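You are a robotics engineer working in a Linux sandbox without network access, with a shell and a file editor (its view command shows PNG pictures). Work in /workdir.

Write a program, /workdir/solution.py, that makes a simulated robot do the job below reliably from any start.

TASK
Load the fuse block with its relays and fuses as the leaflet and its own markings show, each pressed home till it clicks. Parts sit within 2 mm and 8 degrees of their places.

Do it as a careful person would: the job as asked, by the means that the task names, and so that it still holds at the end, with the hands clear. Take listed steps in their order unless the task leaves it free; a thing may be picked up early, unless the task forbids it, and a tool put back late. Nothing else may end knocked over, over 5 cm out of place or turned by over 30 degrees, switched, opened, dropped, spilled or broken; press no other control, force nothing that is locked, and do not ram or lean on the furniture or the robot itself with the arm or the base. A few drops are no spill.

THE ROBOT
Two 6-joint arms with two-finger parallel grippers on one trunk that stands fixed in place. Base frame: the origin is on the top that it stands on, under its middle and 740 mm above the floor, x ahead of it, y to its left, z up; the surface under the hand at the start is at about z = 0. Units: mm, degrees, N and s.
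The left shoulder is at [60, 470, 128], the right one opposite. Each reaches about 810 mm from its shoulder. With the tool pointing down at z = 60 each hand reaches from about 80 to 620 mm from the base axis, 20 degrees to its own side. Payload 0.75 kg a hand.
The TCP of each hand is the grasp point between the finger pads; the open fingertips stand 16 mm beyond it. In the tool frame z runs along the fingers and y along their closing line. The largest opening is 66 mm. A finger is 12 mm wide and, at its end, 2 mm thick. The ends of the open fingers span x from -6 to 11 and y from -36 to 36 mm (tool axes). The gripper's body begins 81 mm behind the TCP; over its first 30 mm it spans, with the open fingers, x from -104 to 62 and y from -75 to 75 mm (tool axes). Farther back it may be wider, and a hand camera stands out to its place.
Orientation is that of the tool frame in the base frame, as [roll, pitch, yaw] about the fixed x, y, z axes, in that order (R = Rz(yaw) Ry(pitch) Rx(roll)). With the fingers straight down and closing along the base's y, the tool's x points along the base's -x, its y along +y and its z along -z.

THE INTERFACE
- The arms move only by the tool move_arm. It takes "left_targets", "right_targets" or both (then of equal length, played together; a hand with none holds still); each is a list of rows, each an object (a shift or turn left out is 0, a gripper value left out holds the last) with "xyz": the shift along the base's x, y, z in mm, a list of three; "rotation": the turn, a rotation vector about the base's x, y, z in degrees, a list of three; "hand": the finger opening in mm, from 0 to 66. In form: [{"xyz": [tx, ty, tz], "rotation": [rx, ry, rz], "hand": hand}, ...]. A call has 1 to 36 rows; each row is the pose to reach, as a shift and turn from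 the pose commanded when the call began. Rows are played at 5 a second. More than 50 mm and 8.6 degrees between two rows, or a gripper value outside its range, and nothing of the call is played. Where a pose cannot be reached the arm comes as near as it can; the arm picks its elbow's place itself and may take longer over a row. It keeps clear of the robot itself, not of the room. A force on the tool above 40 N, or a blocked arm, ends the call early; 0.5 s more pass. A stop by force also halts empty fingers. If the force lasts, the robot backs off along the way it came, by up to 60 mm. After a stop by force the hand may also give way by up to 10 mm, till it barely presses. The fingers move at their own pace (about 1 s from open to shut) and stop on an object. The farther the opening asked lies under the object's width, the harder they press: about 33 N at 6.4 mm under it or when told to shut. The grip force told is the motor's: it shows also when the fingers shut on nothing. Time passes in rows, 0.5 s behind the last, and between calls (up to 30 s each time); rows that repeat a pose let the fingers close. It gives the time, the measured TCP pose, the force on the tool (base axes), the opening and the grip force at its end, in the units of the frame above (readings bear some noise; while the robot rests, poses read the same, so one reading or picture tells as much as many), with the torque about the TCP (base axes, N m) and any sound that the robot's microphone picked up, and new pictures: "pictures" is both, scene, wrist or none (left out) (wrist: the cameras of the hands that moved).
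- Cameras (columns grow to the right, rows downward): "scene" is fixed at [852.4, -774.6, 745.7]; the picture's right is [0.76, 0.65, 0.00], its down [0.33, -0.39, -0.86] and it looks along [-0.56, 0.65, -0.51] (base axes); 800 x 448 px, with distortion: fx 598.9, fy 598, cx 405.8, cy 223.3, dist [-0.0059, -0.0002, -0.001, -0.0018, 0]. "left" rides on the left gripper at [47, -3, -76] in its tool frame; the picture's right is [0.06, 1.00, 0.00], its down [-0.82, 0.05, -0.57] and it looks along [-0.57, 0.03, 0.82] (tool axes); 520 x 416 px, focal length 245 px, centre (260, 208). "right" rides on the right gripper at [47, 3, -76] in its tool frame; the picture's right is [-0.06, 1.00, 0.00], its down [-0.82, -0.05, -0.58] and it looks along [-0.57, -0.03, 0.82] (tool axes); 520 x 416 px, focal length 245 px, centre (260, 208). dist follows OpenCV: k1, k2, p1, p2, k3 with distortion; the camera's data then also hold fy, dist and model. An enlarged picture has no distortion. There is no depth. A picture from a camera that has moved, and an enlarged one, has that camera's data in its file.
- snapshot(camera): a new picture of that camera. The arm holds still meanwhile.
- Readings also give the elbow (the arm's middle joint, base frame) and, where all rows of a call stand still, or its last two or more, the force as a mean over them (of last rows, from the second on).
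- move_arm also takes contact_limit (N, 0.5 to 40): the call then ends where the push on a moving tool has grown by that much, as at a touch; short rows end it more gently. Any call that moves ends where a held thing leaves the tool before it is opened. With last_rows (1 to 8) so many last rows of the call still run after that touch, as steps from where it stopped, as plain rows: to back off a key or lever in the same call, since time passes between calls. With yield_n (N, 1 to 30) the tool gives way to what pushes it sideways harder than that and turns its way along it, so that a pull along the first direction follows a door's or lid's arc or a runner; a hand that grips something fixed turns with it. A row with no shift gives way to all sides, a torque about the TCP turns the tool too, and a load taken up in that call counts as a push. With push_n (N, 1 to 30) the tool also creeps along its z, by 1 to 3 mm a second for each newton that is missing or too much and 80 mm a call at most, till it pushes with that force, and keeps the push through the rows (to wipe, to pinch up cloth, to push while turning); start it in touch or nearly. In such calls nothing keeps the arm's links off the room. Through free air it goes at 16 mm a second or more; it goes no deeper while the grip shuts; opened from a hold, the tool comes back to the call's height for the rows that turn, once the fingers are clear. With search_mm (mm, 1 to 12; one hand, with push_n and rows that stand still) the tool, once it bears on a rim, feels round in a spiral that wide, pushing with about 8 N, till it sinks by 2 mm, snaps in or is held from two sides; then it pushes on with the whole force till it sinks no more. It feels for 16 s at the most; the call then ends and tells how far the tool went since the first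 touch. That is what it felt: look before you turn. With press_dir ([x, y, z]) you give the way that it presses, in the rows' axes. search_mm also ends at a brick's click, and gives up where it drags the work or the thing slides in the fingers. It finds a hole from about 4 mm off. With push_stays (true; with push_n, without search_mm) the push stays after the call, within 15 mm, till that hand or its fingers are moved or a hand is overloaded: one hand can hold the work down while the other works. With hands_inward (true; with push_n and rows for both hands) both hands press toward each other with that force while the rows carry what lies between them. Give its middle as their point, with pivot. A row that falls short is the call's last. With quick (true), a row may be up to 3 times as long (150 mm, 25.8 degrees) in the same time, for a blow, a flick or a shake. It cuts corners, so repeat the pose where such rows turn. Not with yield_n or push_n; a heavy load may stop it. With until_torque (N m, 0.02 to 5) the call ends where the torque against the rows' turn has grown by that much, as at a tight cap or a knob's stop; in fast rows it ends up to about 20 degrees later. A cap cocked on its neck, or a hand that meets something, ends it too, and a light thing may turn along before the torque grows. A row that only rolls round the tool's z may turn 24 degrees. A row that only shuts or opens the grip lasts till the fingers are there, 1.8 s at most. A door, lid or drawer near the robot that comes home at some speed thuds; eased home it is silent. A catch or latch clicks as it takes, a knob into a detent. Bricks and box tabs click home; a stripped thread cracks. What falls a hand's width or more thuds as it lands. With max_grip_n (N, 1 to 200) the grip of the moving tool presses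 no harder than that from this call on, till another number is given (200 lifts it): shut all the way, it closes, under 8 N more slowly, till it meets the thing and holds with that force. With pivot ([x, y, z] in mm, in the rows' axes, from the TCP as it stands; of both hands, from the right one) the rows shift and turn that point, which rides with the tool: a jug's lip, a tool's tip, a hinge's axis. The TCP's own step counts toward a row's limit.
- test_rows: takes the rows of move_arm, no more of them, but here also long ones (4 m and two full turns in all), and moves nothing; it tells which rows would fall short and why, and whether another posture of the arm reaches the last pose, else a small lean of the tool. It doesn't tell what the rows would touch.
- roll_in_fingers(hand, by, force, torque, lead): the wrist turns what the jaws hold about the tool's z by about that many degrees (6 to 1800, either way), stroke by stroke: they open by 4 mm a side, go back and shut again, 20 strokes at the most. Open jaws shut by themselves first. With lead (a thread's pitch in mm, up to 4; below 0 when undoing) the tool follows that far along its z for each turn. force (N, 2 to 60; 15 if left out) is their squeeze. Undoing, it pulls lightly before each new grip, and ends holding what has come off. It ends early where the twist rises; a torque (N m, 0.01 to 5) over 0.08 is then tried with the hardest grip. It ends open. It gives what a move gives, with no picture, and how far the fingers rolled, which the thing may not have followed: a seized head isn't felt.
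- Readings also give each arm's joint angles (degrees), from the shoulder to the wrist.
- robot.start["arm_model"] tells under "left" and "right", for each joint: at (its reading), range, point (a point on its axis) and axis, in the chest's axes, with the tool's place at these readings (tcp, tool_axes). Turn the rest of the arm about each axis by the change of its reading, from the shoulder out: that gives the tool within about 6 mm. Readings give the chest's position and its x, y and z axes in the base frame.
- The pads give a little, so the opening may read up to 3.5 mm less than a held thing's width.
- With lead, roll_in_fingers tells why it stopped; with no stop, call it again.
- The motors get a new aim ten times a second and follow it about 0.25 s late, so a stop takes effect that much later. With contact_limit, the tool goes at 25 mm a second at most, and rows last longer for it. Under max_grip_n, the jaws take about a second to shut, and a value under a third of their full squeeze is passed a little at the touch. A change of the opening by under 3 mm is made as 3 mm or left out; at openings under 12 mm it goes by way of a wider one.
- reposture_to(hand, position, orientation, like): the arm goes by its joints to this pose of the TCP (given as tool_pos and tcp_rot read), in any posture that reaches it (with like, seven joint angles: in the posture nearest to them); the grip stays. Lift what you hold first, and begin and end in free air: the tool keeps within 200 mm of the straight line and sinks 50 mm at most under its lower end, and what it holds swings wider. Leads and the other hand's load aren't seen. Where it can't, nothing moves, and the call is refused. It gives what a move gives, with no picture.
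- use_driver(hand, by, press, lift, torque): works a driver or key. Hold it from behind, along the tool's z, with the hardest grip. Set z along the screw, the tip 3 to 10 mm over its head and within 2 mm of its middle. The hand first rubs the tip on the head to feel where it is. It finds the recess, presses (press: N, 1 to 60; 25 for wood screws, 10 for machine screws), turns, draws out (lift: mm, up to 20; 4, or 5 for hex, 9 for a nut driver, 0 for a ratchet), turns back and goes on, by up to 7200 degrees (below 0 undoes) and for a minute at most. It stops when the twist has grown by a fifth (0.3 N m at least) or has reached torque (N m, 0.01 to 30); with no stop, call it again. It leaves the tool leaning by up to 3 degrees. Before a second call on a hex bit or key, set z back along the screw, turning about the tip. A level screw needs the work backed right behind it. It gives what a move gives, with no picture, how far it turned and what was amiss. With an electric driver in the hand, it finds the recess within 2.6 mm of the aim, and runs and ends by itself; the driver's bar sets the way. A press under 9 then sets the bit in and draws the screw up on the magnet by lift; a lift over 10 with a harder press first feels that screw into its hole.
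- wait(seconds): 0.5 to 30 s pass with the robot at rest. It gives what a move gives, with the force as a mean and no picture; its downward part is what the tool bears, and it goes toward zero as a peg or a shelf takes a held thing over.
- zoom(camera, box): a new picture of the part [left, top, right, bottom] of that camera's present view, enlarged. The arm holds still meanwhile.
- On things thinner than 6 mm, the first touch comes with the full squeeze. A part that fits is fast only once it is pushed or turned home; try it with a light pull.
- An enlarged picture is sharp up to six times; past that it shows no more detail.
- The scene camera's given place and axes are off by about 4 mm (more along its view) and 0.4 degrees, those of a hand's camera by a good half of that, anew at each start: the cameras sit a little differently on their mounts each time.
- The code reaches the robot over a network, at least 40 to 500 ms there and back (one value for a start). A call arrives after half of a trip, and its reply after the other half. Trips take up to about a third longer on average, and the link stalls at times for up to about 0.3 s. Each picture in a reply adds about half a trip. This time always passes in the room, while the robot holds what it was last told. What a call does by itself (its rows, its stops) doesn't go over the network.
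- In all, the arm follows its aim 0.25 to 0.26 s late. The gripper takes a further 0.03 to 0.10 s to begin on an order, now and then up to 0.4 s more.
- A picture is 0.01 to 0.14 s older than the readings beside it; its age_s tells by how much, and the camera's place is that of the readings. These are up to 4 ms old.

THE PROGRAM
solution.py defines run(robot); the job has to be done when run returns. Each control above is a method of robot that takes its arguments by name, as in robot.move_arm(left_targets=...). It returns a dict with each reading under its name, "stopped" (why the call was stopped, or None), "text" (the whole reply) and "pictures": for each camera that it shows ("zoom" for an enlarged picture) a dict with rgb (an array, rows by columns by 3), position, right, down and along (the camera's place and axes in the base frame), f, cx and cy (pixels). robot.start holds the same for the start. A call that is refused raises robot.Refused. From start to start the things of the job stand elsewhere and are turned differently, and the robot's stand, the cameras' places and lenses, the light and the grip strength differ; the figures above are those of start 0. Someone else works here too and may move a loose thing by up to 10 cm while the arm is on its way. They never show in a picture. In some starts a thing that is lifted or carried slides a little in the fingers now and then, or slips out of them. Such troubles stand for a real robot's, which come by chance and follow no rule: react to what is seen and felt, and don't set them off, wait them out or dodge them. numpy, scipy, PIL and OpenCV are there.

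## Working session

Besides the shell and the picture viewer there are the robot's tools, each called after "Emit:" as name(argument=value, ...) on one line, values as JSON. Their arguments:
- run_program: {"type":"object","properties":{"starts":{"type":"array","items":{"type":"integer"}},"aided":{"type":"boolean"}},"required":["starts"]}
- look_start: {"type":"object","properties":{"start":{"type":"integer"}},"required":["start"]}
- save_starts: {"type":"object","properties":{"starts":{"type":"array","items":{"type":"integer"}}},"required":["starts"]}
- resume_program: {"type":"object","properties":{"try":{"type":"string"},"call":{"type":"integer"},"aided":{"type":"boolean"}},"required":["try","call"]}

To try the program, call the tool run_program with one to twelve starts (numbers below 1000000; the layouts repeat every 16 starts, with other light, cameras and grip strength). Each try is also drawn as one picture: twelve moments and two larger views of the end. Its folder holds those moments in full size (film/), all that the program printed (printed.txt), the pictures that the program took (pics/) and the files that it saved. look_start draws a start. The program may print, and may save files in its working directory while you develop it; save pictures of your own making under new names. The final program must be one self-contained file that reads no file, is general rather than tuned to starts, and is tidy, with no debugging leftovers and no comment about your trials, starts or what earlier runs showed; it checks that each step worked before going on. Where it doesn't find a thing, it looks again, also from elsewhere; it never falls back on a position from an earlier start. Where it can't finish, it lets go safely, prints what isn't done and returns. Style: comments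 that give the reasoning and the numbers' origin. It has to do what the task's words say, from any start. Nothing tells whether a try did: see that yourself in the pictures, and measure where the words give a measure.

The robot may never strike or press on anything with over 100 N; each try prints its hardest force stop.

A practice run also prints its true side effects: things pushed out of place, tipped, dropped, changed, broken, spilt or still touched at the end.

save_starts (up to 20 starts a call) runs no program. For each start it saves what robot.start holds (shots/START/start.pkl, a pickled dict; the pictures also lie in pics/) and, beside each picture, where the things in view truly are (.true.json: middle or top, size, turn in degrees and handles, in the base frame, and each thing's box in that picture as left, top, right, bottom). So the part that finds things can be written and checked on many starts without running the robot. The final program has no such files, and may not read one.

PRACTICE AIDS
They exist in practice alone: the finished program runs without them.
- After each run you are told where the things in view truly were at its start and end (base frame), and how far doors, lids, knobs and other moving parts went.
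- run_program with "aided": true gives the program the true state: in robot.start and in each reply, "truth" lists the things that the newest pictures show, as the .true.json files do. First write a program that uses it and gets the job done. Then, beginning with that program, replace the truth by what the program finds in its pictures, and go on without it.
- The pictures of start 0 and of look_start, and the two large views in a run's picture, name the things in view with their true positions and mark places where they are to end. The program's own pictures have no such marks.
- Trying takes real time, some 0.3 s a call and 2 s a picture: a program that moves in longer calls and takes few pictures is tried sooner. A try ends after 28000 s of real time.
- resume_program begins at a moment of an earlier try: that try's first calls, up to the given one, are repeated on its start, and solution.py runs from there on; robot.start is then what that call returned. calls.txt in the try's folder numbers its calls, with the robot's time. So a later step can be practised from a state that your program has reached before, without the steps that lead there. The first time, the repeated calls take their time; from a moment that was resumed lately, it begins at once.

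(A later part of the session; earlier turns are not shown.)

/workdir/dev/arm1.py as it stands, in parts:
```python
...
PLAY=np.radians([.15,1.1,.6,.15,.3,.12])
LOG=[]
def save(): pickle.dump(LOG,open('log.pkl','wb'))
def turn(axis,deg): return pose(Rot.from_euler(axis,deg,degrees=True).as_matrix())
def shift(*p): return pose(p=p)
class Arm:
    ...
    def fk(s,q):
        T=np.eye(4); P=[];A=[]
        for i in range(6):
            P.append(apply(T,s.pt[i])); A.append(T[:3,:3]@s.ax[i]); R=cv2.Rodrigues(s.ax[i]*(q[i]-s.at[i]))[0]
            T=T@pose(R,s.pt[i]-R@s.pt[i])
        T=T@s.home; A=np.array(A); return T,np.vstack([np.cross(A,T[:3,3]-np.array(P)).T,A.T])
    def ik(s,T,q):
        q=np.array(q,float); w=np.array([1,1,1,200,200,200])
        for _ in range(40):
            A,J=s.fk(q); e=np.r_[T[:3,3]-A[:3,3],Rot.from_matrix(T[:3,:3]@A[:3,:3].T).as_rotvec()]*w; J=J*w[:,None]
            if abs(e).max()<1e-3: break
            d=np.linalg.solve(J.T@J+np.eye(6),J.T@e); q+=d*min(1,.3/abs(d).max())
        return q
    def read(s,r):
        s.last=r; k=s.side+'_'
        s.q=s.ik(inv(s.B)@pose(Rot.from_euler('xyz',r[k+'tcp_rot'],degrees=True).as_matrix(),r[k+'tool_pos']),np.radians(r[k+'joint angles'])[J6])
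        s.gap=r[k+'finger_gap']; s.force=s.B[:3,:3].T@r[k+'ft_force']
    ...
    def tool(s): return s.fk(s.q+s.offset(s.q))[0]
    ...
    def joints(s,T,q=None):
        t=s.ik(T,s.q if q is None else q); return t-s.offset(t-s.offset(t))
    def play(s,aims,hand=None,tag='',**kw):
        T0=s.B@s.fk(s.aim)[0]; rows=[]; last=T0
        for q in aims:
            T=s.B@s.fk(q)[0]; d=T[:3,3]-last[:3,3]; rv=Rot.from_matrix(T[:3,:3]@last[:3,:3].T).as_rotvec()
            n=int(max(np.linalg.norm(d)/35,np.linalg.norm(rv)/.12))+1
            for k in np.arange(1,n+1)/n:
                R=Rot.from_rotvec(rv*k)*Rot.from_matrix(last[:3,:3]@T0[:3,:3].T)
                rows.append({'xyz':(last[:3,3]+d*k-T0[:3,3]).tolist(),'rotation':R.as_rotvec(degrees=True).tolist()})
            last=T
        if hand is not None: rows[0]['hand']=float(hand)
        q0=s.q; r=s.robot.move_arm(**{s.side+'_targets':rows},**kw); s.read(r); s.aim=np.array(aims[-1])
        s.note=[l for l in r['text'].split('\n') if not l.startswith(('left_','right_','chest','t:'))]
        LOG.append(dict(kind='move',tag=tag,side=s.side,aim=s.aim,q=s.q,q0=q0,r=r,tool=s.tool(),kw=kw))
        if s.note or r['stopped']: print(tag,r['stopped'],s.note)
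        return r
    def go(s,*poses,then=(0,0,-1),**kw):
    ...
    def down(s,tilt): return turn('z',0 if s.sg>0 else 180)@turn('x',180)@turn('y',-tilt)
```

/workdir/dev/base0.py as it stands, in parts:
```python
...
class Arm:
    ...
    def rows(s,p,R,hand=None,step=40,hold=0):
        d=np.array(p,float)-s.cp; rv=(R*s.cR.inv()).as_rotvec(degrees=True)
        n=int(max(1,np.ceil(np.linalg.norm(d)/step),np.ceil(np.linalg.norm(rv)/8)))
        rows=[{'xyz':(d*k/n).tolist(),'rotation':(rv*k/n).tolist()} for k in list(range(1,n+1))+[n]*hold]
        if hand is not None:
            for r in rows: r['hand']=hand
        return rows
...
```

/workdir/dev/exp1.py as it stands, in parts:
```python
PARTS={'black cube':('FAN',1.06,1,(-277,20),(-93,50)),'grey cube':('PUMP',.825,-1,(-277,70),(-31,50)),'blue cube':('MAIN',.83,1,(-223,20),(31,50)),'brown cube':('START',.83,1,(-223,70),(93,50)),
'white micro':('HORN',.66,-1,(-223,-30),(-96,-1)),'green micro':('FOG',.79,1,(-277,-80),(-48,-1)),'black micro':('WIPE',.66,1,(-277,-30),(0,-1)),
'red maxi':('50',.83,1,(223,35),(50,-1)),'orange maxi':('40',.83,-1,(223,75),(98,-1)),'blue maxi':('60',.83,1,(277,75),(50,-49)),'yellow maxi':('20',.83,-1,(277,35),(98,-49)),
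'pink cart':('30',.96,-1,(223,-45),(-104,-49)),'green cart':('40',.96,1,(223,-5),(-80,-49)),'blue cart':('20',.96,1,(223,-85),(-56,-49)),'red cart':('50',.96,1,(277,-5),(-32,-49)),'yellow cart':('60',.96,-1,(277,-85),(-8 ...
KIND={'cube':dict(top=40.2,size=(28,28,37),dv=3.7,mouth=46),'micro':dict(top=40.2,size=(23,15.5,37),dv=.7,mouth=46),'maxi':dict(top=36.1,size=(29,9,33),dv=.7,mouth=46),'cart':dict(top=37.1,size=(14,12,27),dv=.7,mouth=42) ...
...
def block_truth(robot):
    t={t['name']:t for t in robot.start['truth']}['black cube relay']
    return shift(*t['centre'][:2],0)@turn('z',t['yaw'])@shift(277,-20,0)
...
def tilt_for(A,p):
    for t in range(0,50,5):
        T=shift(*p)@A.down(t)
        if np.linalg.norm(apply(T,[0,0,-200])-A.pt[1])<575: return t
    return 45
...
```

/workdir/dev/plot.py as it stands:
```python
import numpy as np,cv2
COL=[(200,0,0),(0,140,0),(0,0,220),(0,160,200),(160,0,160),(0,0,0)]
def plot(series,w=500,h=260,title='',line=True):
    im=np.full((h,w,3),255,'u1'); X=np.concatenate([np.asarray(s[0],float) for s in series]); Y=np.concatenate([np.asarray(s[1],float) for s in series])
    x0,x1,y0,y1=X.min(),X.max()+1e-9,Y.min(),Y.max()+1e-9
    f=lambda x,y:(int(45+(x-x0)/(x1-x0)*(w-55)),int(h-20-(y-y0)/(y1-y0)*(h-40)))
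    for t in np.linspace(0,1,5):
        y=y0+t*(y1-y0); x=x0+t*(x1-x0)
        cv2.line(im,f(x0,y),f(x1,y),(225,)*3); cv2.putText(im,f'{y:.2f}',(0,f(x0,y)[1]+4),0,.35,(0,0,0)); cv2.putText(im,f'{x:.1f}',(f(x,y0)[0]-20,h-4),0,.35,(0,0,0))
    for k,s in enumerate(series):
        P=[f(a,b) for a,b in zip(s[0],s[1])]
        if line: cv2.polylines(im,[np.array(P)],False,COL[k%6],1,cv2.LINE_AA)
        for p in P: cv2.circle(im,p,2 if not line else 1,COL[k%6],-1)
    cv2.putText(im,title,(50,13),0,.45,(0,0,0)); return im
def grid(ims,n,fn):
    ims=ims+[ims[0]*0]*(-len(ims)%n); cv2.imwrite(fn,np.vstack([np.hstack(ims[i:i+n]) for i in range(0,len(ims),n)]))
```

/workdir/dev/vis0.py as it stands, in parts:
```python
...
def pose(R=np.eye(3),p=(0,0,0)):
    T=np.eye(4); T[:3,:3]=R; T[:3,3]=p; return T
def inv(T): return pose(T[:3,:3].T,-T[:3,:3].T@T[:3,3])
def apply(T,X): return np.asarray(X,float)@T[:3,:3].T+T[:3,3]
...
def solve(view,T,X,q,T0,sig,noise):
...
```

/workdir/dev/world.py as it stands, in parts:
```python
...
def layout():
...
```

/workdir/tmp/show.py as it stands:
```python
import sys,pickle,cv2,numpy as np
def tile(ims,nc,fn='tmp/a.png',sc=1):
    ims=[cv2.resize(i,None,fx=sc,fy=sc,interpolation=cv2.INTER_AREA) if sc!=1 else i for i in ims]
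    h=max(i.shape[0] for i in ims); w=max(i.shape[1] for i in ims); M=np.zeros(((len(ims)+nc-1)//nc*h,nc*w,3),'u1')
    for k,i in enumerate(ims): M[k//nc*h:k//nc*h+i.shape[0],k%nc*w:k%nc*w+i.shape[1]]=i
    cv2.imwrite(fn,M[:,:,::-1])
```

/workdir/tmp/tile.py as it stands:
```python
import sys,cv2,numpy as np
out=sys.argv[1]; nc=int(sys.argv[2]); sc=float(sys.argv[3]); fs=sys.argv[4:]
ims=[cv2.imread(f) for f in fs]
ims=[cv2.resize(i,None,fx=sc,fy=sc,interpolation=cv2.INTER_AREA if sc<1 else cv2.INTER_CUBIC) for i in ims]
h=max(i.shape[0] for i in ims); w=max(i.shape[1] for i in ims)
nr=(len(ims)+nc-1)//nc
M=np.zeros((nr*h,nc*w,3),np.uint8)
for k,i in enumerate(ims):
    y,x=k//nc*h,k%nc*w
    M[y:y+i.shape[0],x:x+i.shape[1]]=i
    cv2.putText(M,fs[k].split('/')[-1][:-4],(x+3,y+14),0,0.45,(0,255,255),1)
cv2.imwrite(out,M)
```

```bash
cd /workdir && cat > tmp/an5.py <<'E'
exec(open('tmp/pf.py').read().split("if __name__")[0])
from plot import *
L=pickle.load(open('runs/008_start4/log.pkl','rb')); D=np.degrees
class R: start=L[0]['r']
ims=[]
for side in ('left','right'):
    A=Arm(R,side,L[0]['B']); aim=A.q.copy(); C=A.fk(aim)[0]; qc=aim; rows=[]
    for e in L:
        if e['kind']!='move' or e['side']!=side: continue
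        a,b=A.fk(aim)[0],A.fk(e['aim'])[0]; C=pose(b[:3,:3]@a[:3,:3].T@C[:3,:3],C[:3,3]+b[:3,3]-a[:3,3])
        aim=e['q']+e['way']*PLAY if 'way' in e else e['aim']
        if 'way' in e: way=e['way']
        if e['tag']=='push': C=A.fk(e['q'])[0]; aim=e['q']+way*PLAY
        qc=A.ik(C,e['q']); J=A.fk(e['q'])[1]; Bm=A.B[:3,:3].T
        tau=J.T@np.r_[Bm@e['r'][side+'_ft_force']*1e-3,Bm@e['r'][side+'_moment']]
        if 'way' in e: rows.append((D(e['q']-qc),tau,e['way'],D(e['q']),np.linalg.norm((A.fk(e['q'])[0][:3,3]-A.pt[1])[:2])))
    E,TAU,W,Q,Rr=map(np.array,zip(*rows)); n=np.arange(len(E))
    for i in (0,1,2,4):
        ims.append(plot([(n[W[:,i]>0],E[W[:,i]>0,i]),(n[W[:,i]<0],E[W[:,i]<0,i])],title=f'{side} q{i+1}-cmd (blue +)',line=False,w=420,h=220))
    for i in (0,1,2,4):
        ims.append(plot([(Rr[W[:,i]>0],E[W[:,i]>0,i]),(Rr[W[:,i]<0],E[W[:,i]<0,i])],title=f'{side} q{i+1}-cmd vs radius',line=False,w=420,h=220))
    for i in (0,1,2,4):
        ims.append(plot([(E[W[:,i]>0,i],TAU[W[:,i]>0,i]),(E[W[:,i]<0,i],TAU[W[:,i]<0,i])],title=f'{side} tau{i+1} vs q-cmd',line=False,w=420,h=220))
grid(ims,4,'tmp/a.png')
E
python tmp/an5.py
```

```text
(no output)
```

View /workdir/tmp/a.png

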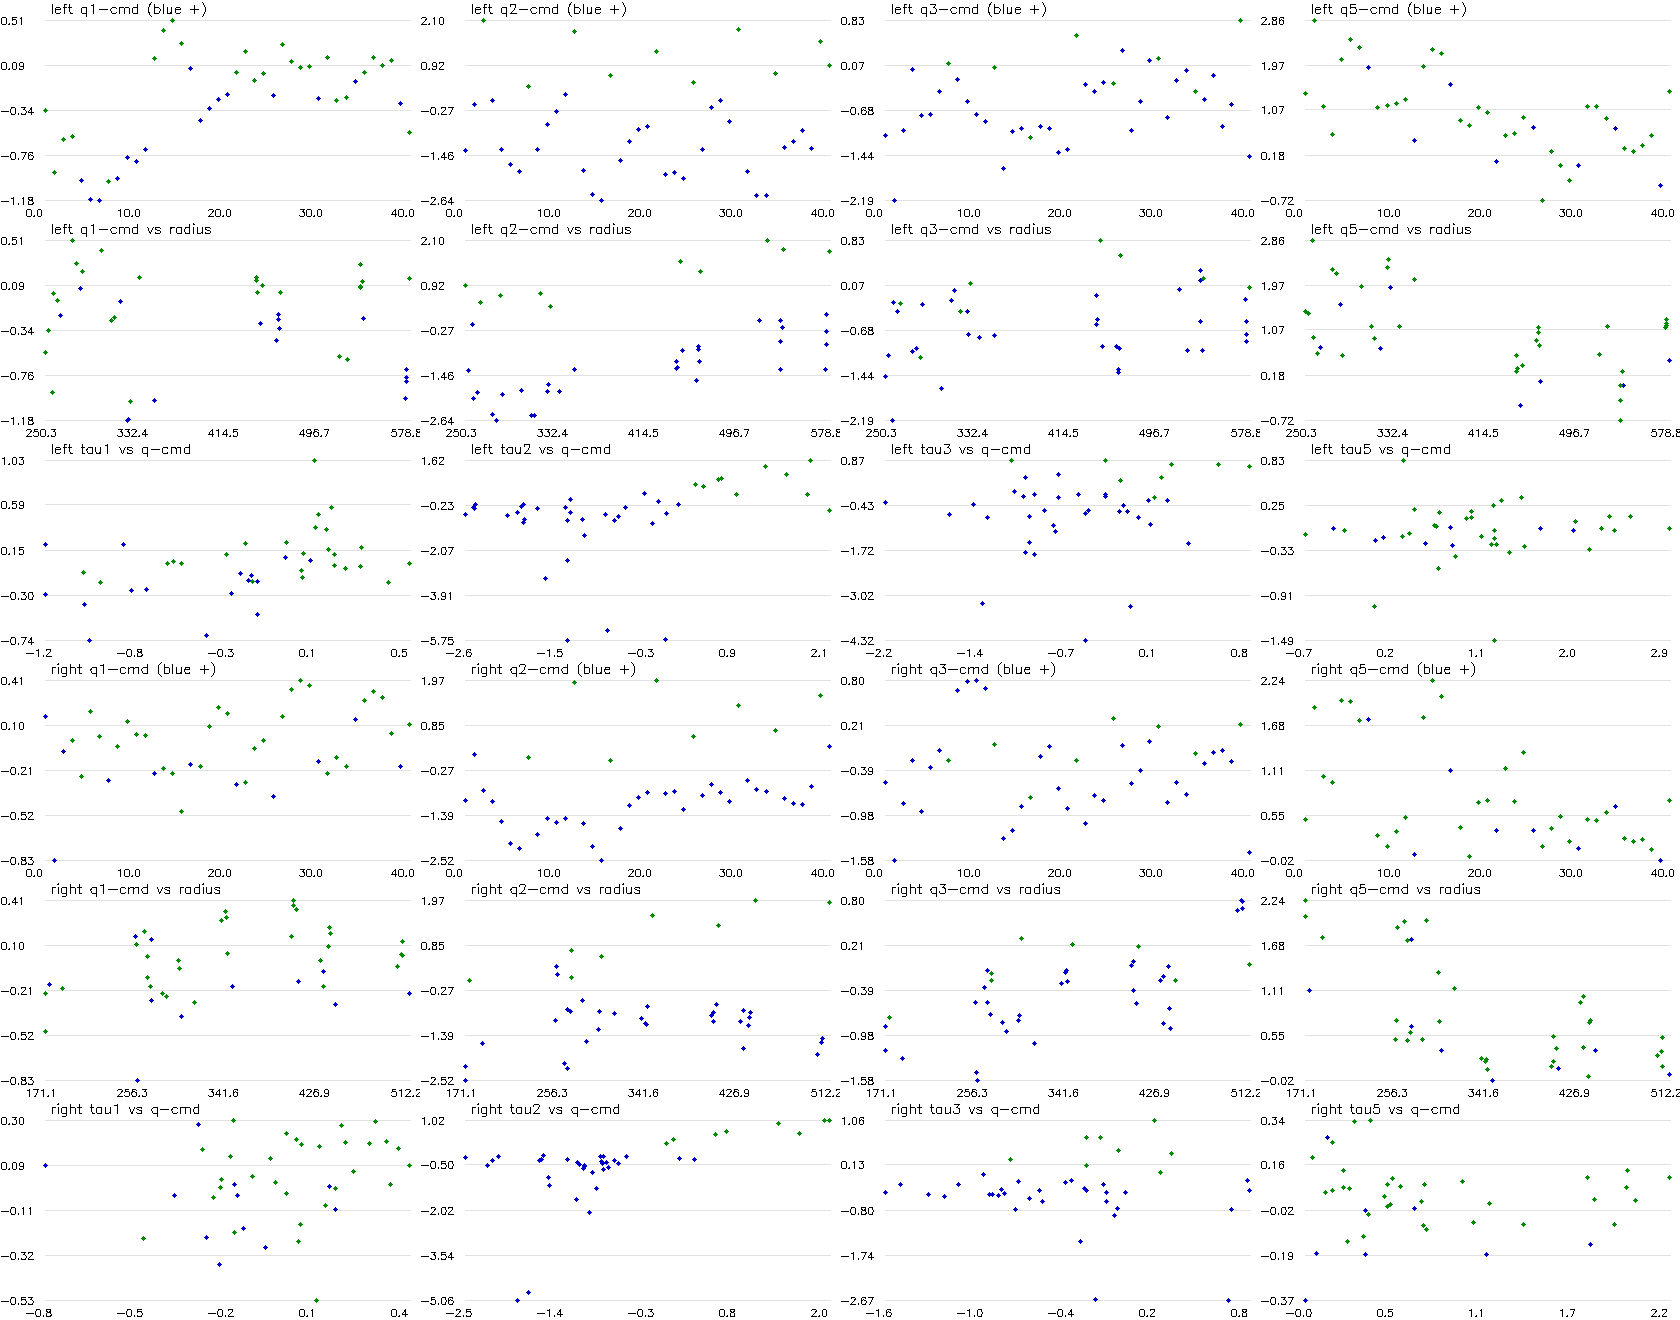

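```bash
cd /workdir && sed -i "s/if not l.startswith(('left_','right_','chest','t:'))\]/if not l.startswith(('left_','right_','chest','t:','stopped')) and 'joints allow' not in l]/" dev/arm1.py && python - <<'E'
s=open('dev/exp1.py').read()
head=s.split('def run(robot):')[0]
open('dev/exp0.py','w').write(head)
open('dev/exp2.py','w').write('''
def run(robot):
    np.set_printoptions(precision=2,suppress=True,linewidth=200)
    B=block_truth(robot); LOG.append(dict(kind='start',r=robot.start,B=B))
    arms=[Arm(robot,s,B) for s in ('left','right')]; rng=np.random.default_rng(0)
    for A,sg in zip(arms,(1,-1)):
        T=B@A.tool(); T[:3,3]=[T[0,3],T[1,3]+60*sg,230]; T2=T.copy(); T2[:3,3]=[300,380*sg,230]; A.park=inv(B)@T2
        A.go(inv(B)@T,A.park); A.park=shift(*A.park[:3,3])@A.down(0); A.go(A.park)
    A=arms[0]
    for p in ((A.sg*250,0,110),(0,0,130)):
        T0=shift(*p)@A.down(tilt_for(A,p))
        for V in range(6):
            A.go(T0); E=[]
            for it in range(9):
                T=shift(*rng.uniform(-1.5,1.5,3))@T0; q=A.joints(T); J=A.fk(q)[1]; down=np.linalg.solve(J,[0,0,-1,0,0,0]); way=np.sign(down)
                end=A.aim+q-A.q; back=end-way*(2.3*PLAY+np.maximum(0,-(q-A.q)*way)*0+.001)
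                ramp=lambda a,b,n,e=1:[b+(a-b)*(1-k/n)**e for k in range(1,n+1)]
                if V==0: rows=[back]*3+[end]*2
                if V==1: rows=[back]*3+ramp(back,end,4)+[end]*2
                if V==2: rows=ramp(A.aim,back,3)+[back]*2+ramp(back,end,8,2)+[end]*3
                if V==3: back=end-way*(3*PLAY+.003); rows=ramp(A.aim,back,3)+[back]*2+ramp(back,end,8,2)+[end]*3
                if V==4: back=end-down*25; rows=ramp(A.aim,back,3)+[back]*2+ramp(back,end,8,2)+[end]*3
                if V==5:
                    w=np.sign(q-A.q); end=q+w*PLAY+(A.aim-A.q-A.way*PLAY); A.way=w; rows=ramp(A.aim,end,6,2)+[end]*3
                A.play(rows,tag=f'V{V}'); LOG[-1]['want']=q
                E.append(np.r_[(A.tool()-T)[:3,3],np.degrees(A.q-q)])
            E=np.array(E); print(p,V,'first',E[0,:3],'rms',np.sqrt((E[1:]**2).mean(0)),A.force)
    save()
''')
E
(echo "import pickle"; cat dev/vis0.py dev/arm1.py dev/exp0.py dev/exp2.py) > solution.py
```

```text
(no output)
```

Emit:
run_program(starts=[4,7], aided=true)

```text
start 4: the program ran to its end; ended at 389 s after 124 calls; force stops 0; side effects: none; picture: runs/009_start4/film.png
truly, at the start (base frame, mm): black cube relay middle [205.0, 229.0, 22.0], turned -83.0 degrees; grey cube relay middle [255.0, 234.0, 22.0], turned -83.0 degrees; blue cube relay middle [211.0, 175.0, 22.0], turned -83.0 degrees; brown cube relay middle [261.0, 181.0, 22.0], turned -83.0 degrees; white micro relay middle [162.0, 169.0, 22.0], turned -83.0 degrees; green micro relay middle [106.0, 217.0, 22.0], turned -83.0 degrees; black micro relay middle [155.0, 223.0, 22.0], turned -83.0 degrees; red maxi fuse middle [277.0, -267.0, 20.0], turned -83.0 degrees; orange maxi fuse middle [317.0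, -262.0, 20.0], turned -83.0 degrees; yellow maxi fuse middle [283.0, -320.0, 20.0], turned -83.0 degrees; blue maxi fuse middle [323.0, -316.0, 20.0], turned -83.0 degrees; pink cartridge fuse middle [197.0, -276.0, 24.0], turned -83.0 degrees; green cartridge fuse middle [237.0, -271.0, 24.0], turned -83.0 degrees; blue cartridge fuse middle [158.0, -280.0, 24.0], turned -83.0 degrees; red cartridge fuse middle [243.0, -325.0, 24.0], turned -83.0 degrees; yellow cartridge fuse middle [164.0, -334.0, 24.0], turned -83.0 degrees
truly, at the end (base frame, mm): black cube relay middle [205.0, 229.0, 22.0], turned -83.0 degrees; grey cube relay middle [255.0, 234.0, 22.0], turned -83.0 degrees; blue cube relay middle [211.0, 175.0, 22.0], turned -83.0 degrees; brown cube relay middle [261.0, 181.0, 22.0], turned -83.0 degrees; white micro relay middle [162.0, 169.0, 22.0], turned -83.0 degrees; green micro relay middle [106.0, 217.0, 22.0], turned -83.0 degrees; black micro relay middle [155.0, 223.0, 22.0], turned -83.0 degrees; red maxi fuse middle [277.0, -267.0, 20.0], turned -83.0 degrees; orange maxi fuse middle [317.0, -262.0, 20.0], turned -83.0 degrees; yellow maxi fuse middle [283.0, -320.0, 20.0], turned -83.0 degrees; blue maxi fuse middle [323.0, -316.0, 20.0], turned -83.0 degrees; pink cartridge fuse middle [197.0, -276.0, 24.0], turned -83.0 degrees; green cartridge fuse middle [237.0, -271.0, 24.0], turned -83.0 degrees; blue cartridge fuse middle [158.0, -280.0, 24.0], turned -83.0 degrees; red cartridge fuse middle [243.0, -325.0, 24.0], turned -83.0 degrees; yellow cartridge fuse middle [164.0, -334.0, 24.0], turned -83.0 degrees
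(np.float64(-250.0), 0, 110) 0 first [1.59 2.52 1.68] rms [0.91 1.2  1.14 0.24 0.29 0.28 0.08 0.27 0.19] [0.8  0.81 0.8 ]
(np.float64(-250.0), 0, 110) 1 first [-0.57  0.3   0.45] rms [0.86 1.21 0.71 0.18 0.27 0.27 0.08 0.17 0.26] [0.71 0.82 1.5 ]
(np.float64(-250.0), 0, 110) 2 first [-1.72  1.38 -0.55] rms [0.61 0.72 1.05 0.13 0.11 0.19 0.19 0.14 0.24] [-0.06  0.31  1.9 ]
(np.float64(-250.0), 0, 110) 3 first [-0.57  0.45 -2.46] rms [0.52 0.7  1.14 0.19 0.22 0.12 0.12 0.13 0.26] [-1.58  0.29  1.1 ]
(np.float64(-250.0), 0, 110) 4 first [0.23 0.11 0.96] rms [0.46 0.63 0.57 0.1  0.1  0.09 0.04 0.13 0.09] [ 0.28 -1.04  1.8 ]
(np.float64(-250.0), 0, 110) 5 first [ 0.43 -1.72 -1.68] rms [0.83 0.69 1.54 0.13 0.31 0.38 0.15 0.41 0.37] [3.3 0.6 0.3]
(0, 0, 130) 0 first [ 0.63  0.71 -0.73] rms [2.83 1.01 3.21 0.11 0.66 1.25 0.12 0.59 0.14] [1.29 0.65 2.5 ]
(0, 0, 130) 1 first [ 0.16  1.47 -4.38] rms [0.47 0.77 3.83 0.06 0.38 0.37 0.13 0.34 0.17] [-0.09  0.11  0.9 ]
(0, 0, 130) 2 first [2.3  0.66 3.36] rms [1.   0.67 3.91 0.05 0.42 0.46 0.16 0.21 0.14] [-0.26 -0.47 -0.7 ]
(0, 0, 130) 3 first [-1.62 -0.04  0.09] rms [0.83 1.09 0.94 0.1  0.27 0.48 0.09 0.36 0.18] [ 0.89 -0.11  2.  ]
(0, 0, 130) 4 first [ 0.41 -0.2   0.08] rms [0.54 0.69 3.26 0.05 0.45 0.33 0.14 0.24 0.13] [6.3  1.24 1.7 ]
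(0, 0, 130) 5 first [-1.58  1.09 -3.67] rms [2.   0.78 3.4  0.07 0.2  0.73 0.17 0.42 0.17] [1.58 1.42 1.8 ]

start 7: the program ran to its end; ended at 374 s after 124 calls; force stops 0; side effects: none; picture: runs/009_start7/film.png
truly, at the start (base frame, mm): black cube relay middle [365.0, 158.0, 22.0], turned -92.0 degrees; grey cube relay middle [415.0, 156.0, 22.0], turned -92.0 degrees; blue cube relay middle [363.0, 104.0, 22.0], turned -92.0 degrees; brown cube relay middle [413.0, 102.0, 22.0], turned -92.0 degrees; white micro relay middle [313.0, 105.0, 22.0], turned -92.0 degrees; green micro relay middle [265.0, 160.0, 22.0], turned -92.0 degrees; black micro relay middle [315.0, 159.0, 22.0], turned -92.0 degrees; red maxi fuse middle [366.0, -343.0, 20.0], turned -92.0 degrees; orange maxi fuse middle [406.0, -344.0, 20.0], turned -92.0 degrees; yellow maxi fuse middle [364.0, -397.0, 20.0], turned -92.0 degrees; blue maxi fuse middle [404.0, -398.0, 20.0], turned -92.0 degrees; pink cartridge fuse middle [286.0, -340.0, 24.0], turned -92.0 degrees; green cartridge fuse middle [326.0, -341.0, 24.0], turned -92.0 degrees; blue cartridge fuse middle [246.0, -339.0, 24.0], turned -92.0 degrees; red cartridge fuse middle [324.0, -395.0, 24.0], turned -92.0 degrees; yellow cartridge fuse middle [244.0, -393.0, 24.0], turned -92.0 degrees
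truly, at the end (base frame, mm): black cube relay middle [365.0, 158.0, 22.0], turned -92.0 degrees; grey cube relay middle [415.0, 156.0, 22.0], turned -92.0 degrees; blue cube relay middle [363.0, 104.0, 22.0], turned -92.0 degrees; brown cube relay middle [413.0, 102.0, 22.0], turned -92.0 degrees; white micro relay middle [313.0, 105.0, 22.0], turned -92.0 degrees; green micro relay middle [265.0, 160.0, 22.0], turned -92.0 degrees; black micro relay middle [315.0, 159.0, 22.0], turned -92.0 degrees; red maxi fuse middle [366.0, -343.0, 20.0], turned -92.0 degrees; orange maxi fuse middle [406.0, -344.0, 20.0], turned -92.0 degrees; yellow maxi fuse middle [364.0, -397.0, 20.0], turned -92.0 degrees; blue maxi fuse middle [404.0, -398.0, 20.0], turned -92.0 degrees; pink cartridge fuse middle [286.0, -340.0, 24.0], turned -92.0 degrees; green cartridge fuse middle [326.0, -341.0, 24.0], turned -92.0 degrees; blue cartridge fuse middle [246.0, -339.0, 24.0], turned -92.0 degrees; red cartridge fuse middle [324.0, -395.0, 24.0], turned -92.0 degrees; yellow cartridge fuse middle [244.0, -393.0, 24.0], turned -92.0 degrees
(np.float64(-250.0), 0, 110) 0 first [ 2.73 -0.07 -0.62] rms [0.81 0.74 1.47 0.09 0.18 0.3  0.15 0.23 0.17] [1.28 0.55 2.1 ]
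(np.float64(-250.0), 0, 110) 1 first [ 0.77 -0.55  1.15] rms [0.95 0.82 0.61 0.16 0.14 0.22 0.17 0.18 0.23] [0.99 0.43 1.8 ]
(np.float64(-250.0), 0, 110) 2 first [ 1.25 -0.1  -0.45] rms [0.75 0.39 0.97 0.1  0.16 0.19 0.19 0.14 0.26] [0.07 1.   1.6 ]
(np.float64(-250.0), 0, 110) 3 first [ 0.82 -0.03  0.74] rms [0.64 0.34 0.81 0.09 0.14 0.21 0.17 0.2  0.18] [0.19 0.31 0.7 ]
(np.float64(-250.0), 0, 110) 4 first [ 0.05  0.39 -0.44] rms [0.89 0.74 1.69 0.09 0.18 0.24 0.15 0.19 0.27] [2.94 1.8  1.3 ]
(np.float64(-250.0), 0, 110) 5 first [1.79 1.53 3.92] rms [1.04 1.37 3.04 0.13 0.21 0.69 0.16 0.66 0.2 ] [2.4  2.79 0.  ]
(0, 0, 130) 0 first [ 0.13  0.53 -4.13] rms [0.79 0.64 5.42 0.06 0.38 0.72 0.1  0.47 0.29] [2.55 1.59 1.5 ]
(0, 0, 130) 1 first [-1.88  1.22 -6.78] rms [0.81 0.65 5.07 0.09 0.29 0.45 0.16 0.25 0.29] [0.28 0.71 2.4 ]
(0, 0, 130) 2 first [-0.84 -0.25 -1.64] rms [0.67 0.73 3.46 0.04 0.2  0.41 0.13 0.32 0.27] [-1.22  0.46  1.4 ]
(0, 0, 130) 3 first [0.95 1.15 6.39] rms [0.86 1.04 2.13 0.09 0.24 0.66 0.19 0.42 0.23] [1.49 0.25 1.4 ]
(0, 0, 130) 4 first [ 0.63 -0.95  4.38] rms [0.56 1.2  4.54 0.06 0.4  0.45 0.3  0.33 0.25] [ 4.91  2.77 -0.4 ]
(0, 0, 130) 5 first [0.02 0.85 4.03] rms [1.55 1.24 8.49 0.04 0.31 1.45 0.31 0.94 0.41] [2.34 1.68 2.  ]
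```

```bash
cd /workdir && cat > tmp/an6.py <<'E'
exec(open('tmp/pf.py').read().split("if __name__")[0])
from plot import *
D=np.degrees; ims=[]
for s in (4,7):
    L=pickle.load(open(f'runs/009_start{s}/log.pkl','rb'))
    class R: start=L[0]['r']
    A=Arm(R,'left',L[0]['B'])
    M=[e for e in L if e['kind']=='move' and e['tag'].startswith('V')][54:]
    n=np.arange(len(M)); q=D([e['q'] for e in M]); aim=D([e['aim'] for e in M]); print(q[0])
    for i in (1,2,4): ims.append(plot([(n,q[:,i]),(n,aim[:,i])],title=f'{s} q{i+1} (blue) aim (green)',w=560))
    for i in (1,2,4): ims.append(plot([(n,q[:,i]-aim[:,i])],title=f'{s} q{i+1}-aim',w=560))
    for e in M[27:36]: print(e['r']['t'],D(e['q']-e['aim']),e['r']['left_joint angles'],e['r']['left_ft_force'])
grid(ims,3,'tmp/a.png')
E
python tmp/an6.py
```

```text
[ 72.37  36.46  54.47   1.01  84.21 -10.72]
292.8 [-0.18 -1.62  0.3  -0.14 -0.18  0.18] [72.5, 35.7, 0.0, 55.7, 0.9, 83.6, -10.5] [0.7, -1.8, 1.6]
296.9 [-0.05 -1.9   0.93 -0.11 -0.62  0.11] [72.6, 36.1, 0.0, 55.4, 0.9, 83.5, -10.7] [0.4, -1.6, 1.9]
300.9 [-0.23 -1.36  0.   -0.15 -0.04  0.14] [72.5, 37.0, 0.0, 53.7, 0.9, 84.7, -10.4] [0.4, -0.4, 1.4]
304.9 [-0.19 -1.39  0.36 -0.12  0.04  0.07] [72.6, 36.7, 0.0, 54.4, 0.9, 84.5, -10.6] [-0.8, 2.4, 0.8]
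309.0 [-0.22 -1.63  0.64 -0.22 -0.53  0.05] [72.5, 36.0, 0.0, 55.4, 0.8, 83.2, -10.6] [0.3, -1.4, 1.8]
313.1 [-0.15 -1.48  0.37 -0.13 -0.29 -0.09] [72.6, 36.5, 0.0, 54.2, 1.0, 84.5, -10.7] [-0.6, 2.4, 0.7]
317.1 [-0.07 -1.69  0.48 -0.25 -0.21  0.2 ] [72.6, 35.9, 0.0, 55.4, 0.8, 83.9, -10.3] [-0.4, 0.3, 1.0]
321.2 [-0.07 -1.39  0.03 -0.16 -0.05  0.3 ] [72.7, 36.4, 0.0, 54.6, 1.0, 84.1, -10.3] [0.7, -1.2, 1.6]
325.2 [-0.22 -1.28 -0.31 -0.04  0.21 -0.06] [72.5, 35.9, 0.0, 55.6, 1.0, 83.6, -10.8] [0.0, -0.9, 2.0]
[ 59.25  44.46  47.32  21.16  59.97 -39.  ]
281.2 [-0.24 -1.14 -1.56 -0.05  0.81 -0.11] [59.3, 43.8, 0.0, 47.0, 21.1, 60.0, -39.0] [0.8, -1.2, 2.7]
285.1 [-0.09 -1.55 -0.77  0.07  0.09  0.01] [59.5, 43.6, 0.0, 48.8, 21.1, 58.6, -38.7] [1.6, -1.4, 1.7]
289.0 [-0.22 -1.29 -1.52 -0.1   0.76 -0.02] [59.4, 44.1, 0.0, 47.3, 20.8, 59.9, -38.7] [0.1, -0.2, 1.2]
292.9 [-0.12 -1.23 -1.42 -0.08  0.6   0.07] [59.6, 44.1, 0.0, 47.7, 21.0, 59.4, -38.5] [-0.5, 0.0, 0.8]
296.7 [-0.1  -1.27 -1.43 -0.2   0.7  -0.07] [59.4, 43.7, 0.0, 48.3, 21.0, 59.3, -39.1] [0.4, 2.1, 0.8]
300.6 [-0.2  -1.38 -1.35  0.06  0.65  0.05] [59.3, 43.7, 0.0, 47.9, 21.2, 59.5, -38.5] [0.6, -1.9, 1.4]
304.5 [-0.14 -1.27 -0.85  0.22  0.49 -0.34] [59.4, 43.8, 0.0, 49.0, 21.2, 59.0, -39.3] [-3.7, 4.6, -1.3]
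308.4 [-0.07 -1.5  -0.37  0.02  0.22 -0.17] [59.5, 43.3, 0.0, 48.9, 20.8, 59.0, -38.6] [-3.3, 6.2, -0.9]
312.3 [ 0.01 -1.12 -1.72 -0.3   0.79  0.27] [59.5, 43.7, 0.0, 47.9, 20.8, 59.4, -38.6] [0.2, -1.5, 1.4]
```

View /workdir/tmp/a.png

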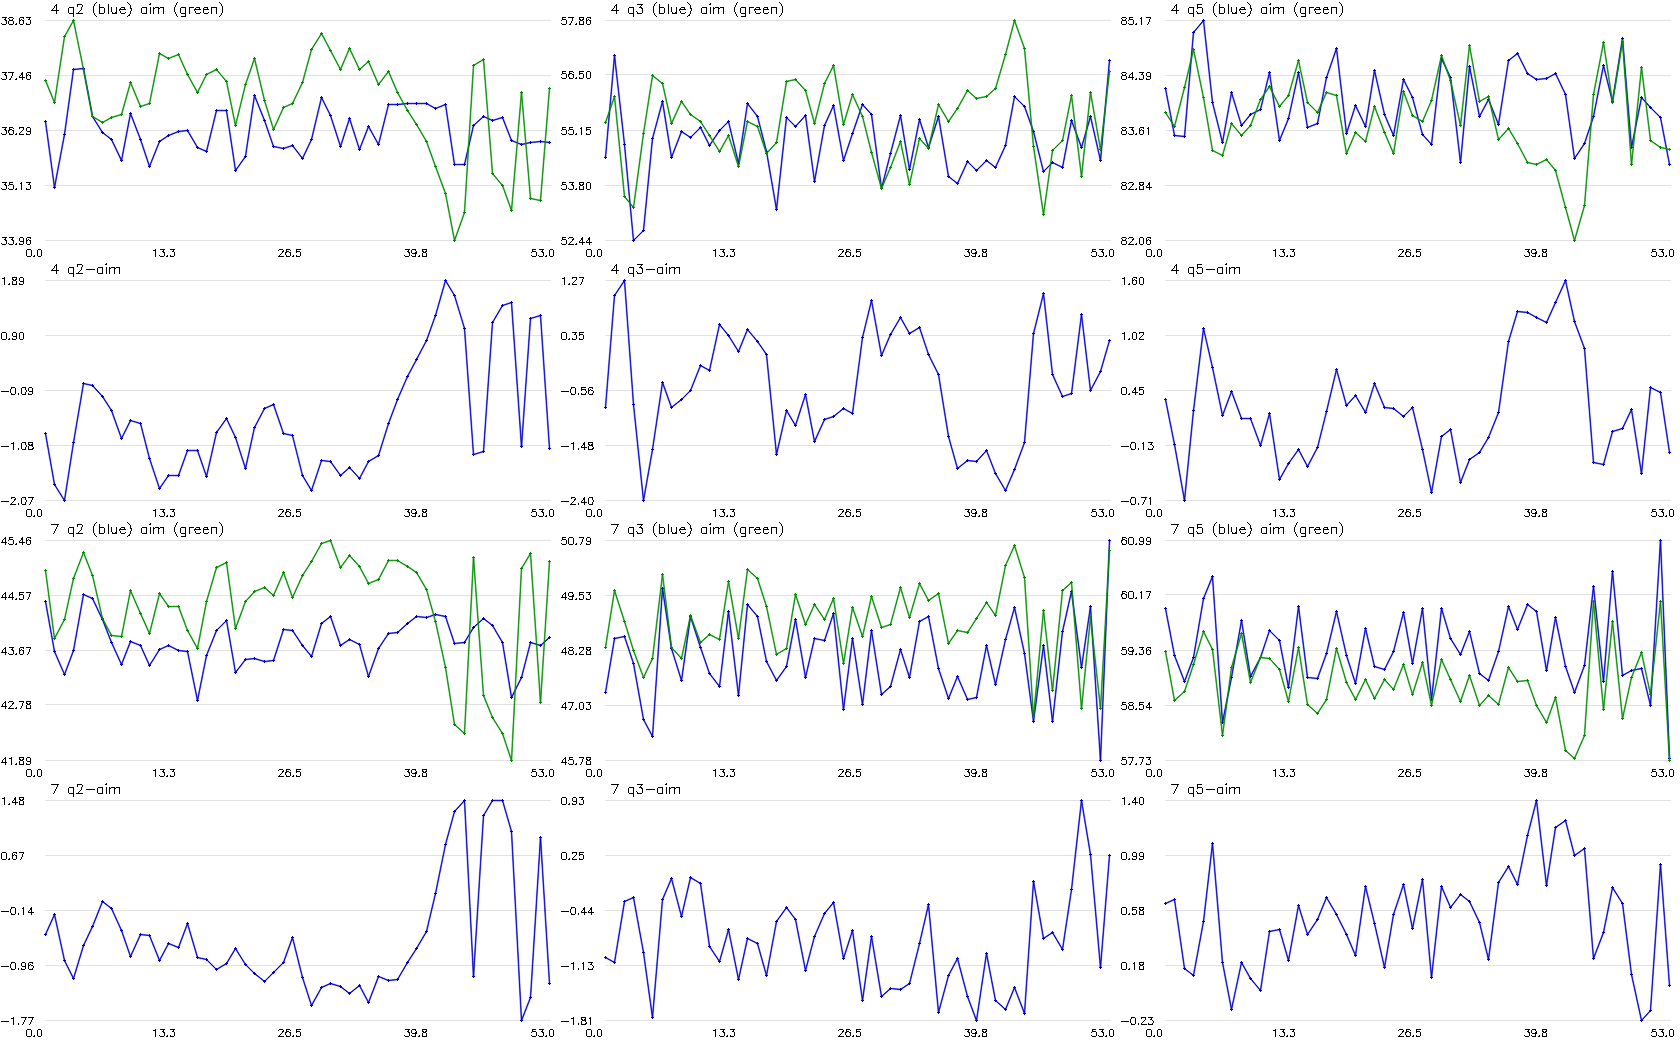

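```bash
cd /workdir && cat > tmp/reach2.py <<'E'
exec(open('tmp/pf.py').read().split("if __name__")[0])
import world
M,P=world.layout()
for s in range(16):
    class R: start=pickle.load(open(f'shots/{s}/start.pkl','rb'))
    a,t=P[s]; B=shift(*t,0)@turn('z',np.degrees(a))@shift(277,-20,0); arms=[Arm(R,x,B) for x in('left','right')]; out=[]
    for n,p in PARTS.items():
        kd=KIND[n.split()[1]]; o=[]
        for A in arms:
            for th in range(0,61,5):
                d=[np.linalg.norm(apply(shift(*X)@A.down(th),[0,0,-200])-A.pt[1]) for X in ((*p[3],kd['top']+60),(*p[4],kd['mouth']+kd['size'][2]+22))]
                if max(d)<580: o.append((th,A.side[0].upper(),int(min(d)))); break
        out.append('/'.join(f'{x[1]}{x[0]}' for x in sorted(o) if x[0]<=min(o)[0]+10))
    print(s,'pole',inv(B)[:2,3].round(),'sh',[A.pt[1][:2].round().astype(int).tolist() for A in arms],' '.join(out))
print(np.array(R.start['arm_model']['left']['range']))
E
python tmp/reach2.py
```

```text
0 pole [ 13. 154.] sh [[485, 105], [-455, 83]] R0 R0 R0 R0 R0 R0 R0 L0 L0 L0 L0 L20 L10 L5 L0 L0 L0
1 pole [-24. 151.] sh [[448, 117], [-490, 65]] R0 R0 R0 R10 R0 R0 R0 L0 L0 L0 L0 L10 L0 L0 L0 L0 L0
2 pole [ -53. -185.] sh [[-522, -119], [418, -132]] L0 L0 L10 L25 L0 L0 L0 R0 R0 R0 R0 R0 R0 R0 R0 R0 R0
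3 pole [ 13. 157.] sh [[486, 136], [-450, 59]] R0 R0 R0 R0 R0 R0 R0 L0 L0 L0 L0 L20 L15 L5 L0 L0 L0
4 pole [ -73. -210.] sh [[-533, -96], [400, -204]] L0 L0 L10 L30/R40 L0 L0 L0 R0 R0 R0 R0 R0 R0 R0 R0 R0 R0
5 pole [-116. -342.] sh [[-590, -337], [344, -229]] L30/R40 R45/L50 R20 R30 R15/L20 R25/L30 R30 R0 R0 R0 R0 R0 R0 R0 R0 R0 R0
6 pole [-117. -349.] sh [[-591, -329], [346, -250]] L30/R40 L45/R50 R25 R35 L15/R20 L30/R30 R35/L45 R0 R0 R0 R0 R0 R0 R0 R0 R0 R0
7 pole [-109. -340.] sh [[-581, -293], [359, -267]] L20 L35 R30 R40 L5 L20 L35/R40 R0 R0 R0 R0 R0 R0 R0 R0 R0 R0
8 pole [ -50. -178.] sh [[-512, -72], [423, -164]] L0 L0 L5 L20 L0 L0 L0 R0 R0 R0 R0 R0 R0 R0 R0 R0 R0
9 pole [ -1. 153.] sh [[470, 96], [-470, 89]] R0 R0 R0 R5 R0 R0 R0 L0 L0 L0 L0 L15 L5 L0 L0 L0 L0
10 pole [ -89. -175.] sh [[-550, -66], [385, -164]] L0 L0 L15/R25 L30/R30 L0 L0 L5 R0 R0 R0 R0 R0 R0 R0 R0 R0 R0
11 pole [ -51. -203.] sh [[-513, -97], [423, -189]] L0 L0 L5 L25 L0 L0 L0 R0 R0 R0 R0 R0 R0 R0 R0 R0 R0
12 pole [ -57. -185.] sh [[-524, -106], [415, -145]] L0 L0 L10 L25 L0 L0 L0 R0 R0 R0 R0 R0 R0 R0 R0 R0 R0
13 pole [-130. -326.] sh [[-598, -249], [342, -282]] L15 L30 R30 R40 L5 L20/R30 L30/R35 R0 R0 R0 R0 R0 R0 R0 R0 R0 R0
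14 pole [ -53. -183.] sh [[-527, -171], [408, -75]] L0 L0 L15/R25 R30/L35 L0 L0 L5 R0 R0 R0 R0 R0 R0 R0 R0 R0 R0
15 pole [-15. 144.] sh [[451, 55], [-488, 112]] R0 R0 R0 R10 R0 R0 R0 L0 L0 L0 L0 L5 L0 L0 L0 L0 L0
[[-175.  175.]
 [-104.   70.]
 [   0.    0.]
 [   2.  178.]
 [-175.  175.]
 [-105.  126.]
 [-175.  175.]]
```

```bash
cd /workdir && python tmp/tile.py tmp/a.png 4 .6 $(for i in $(seq 0 15); do echo shots/$i/pics/000_scene.png; done)
```

```text
(no output)
```

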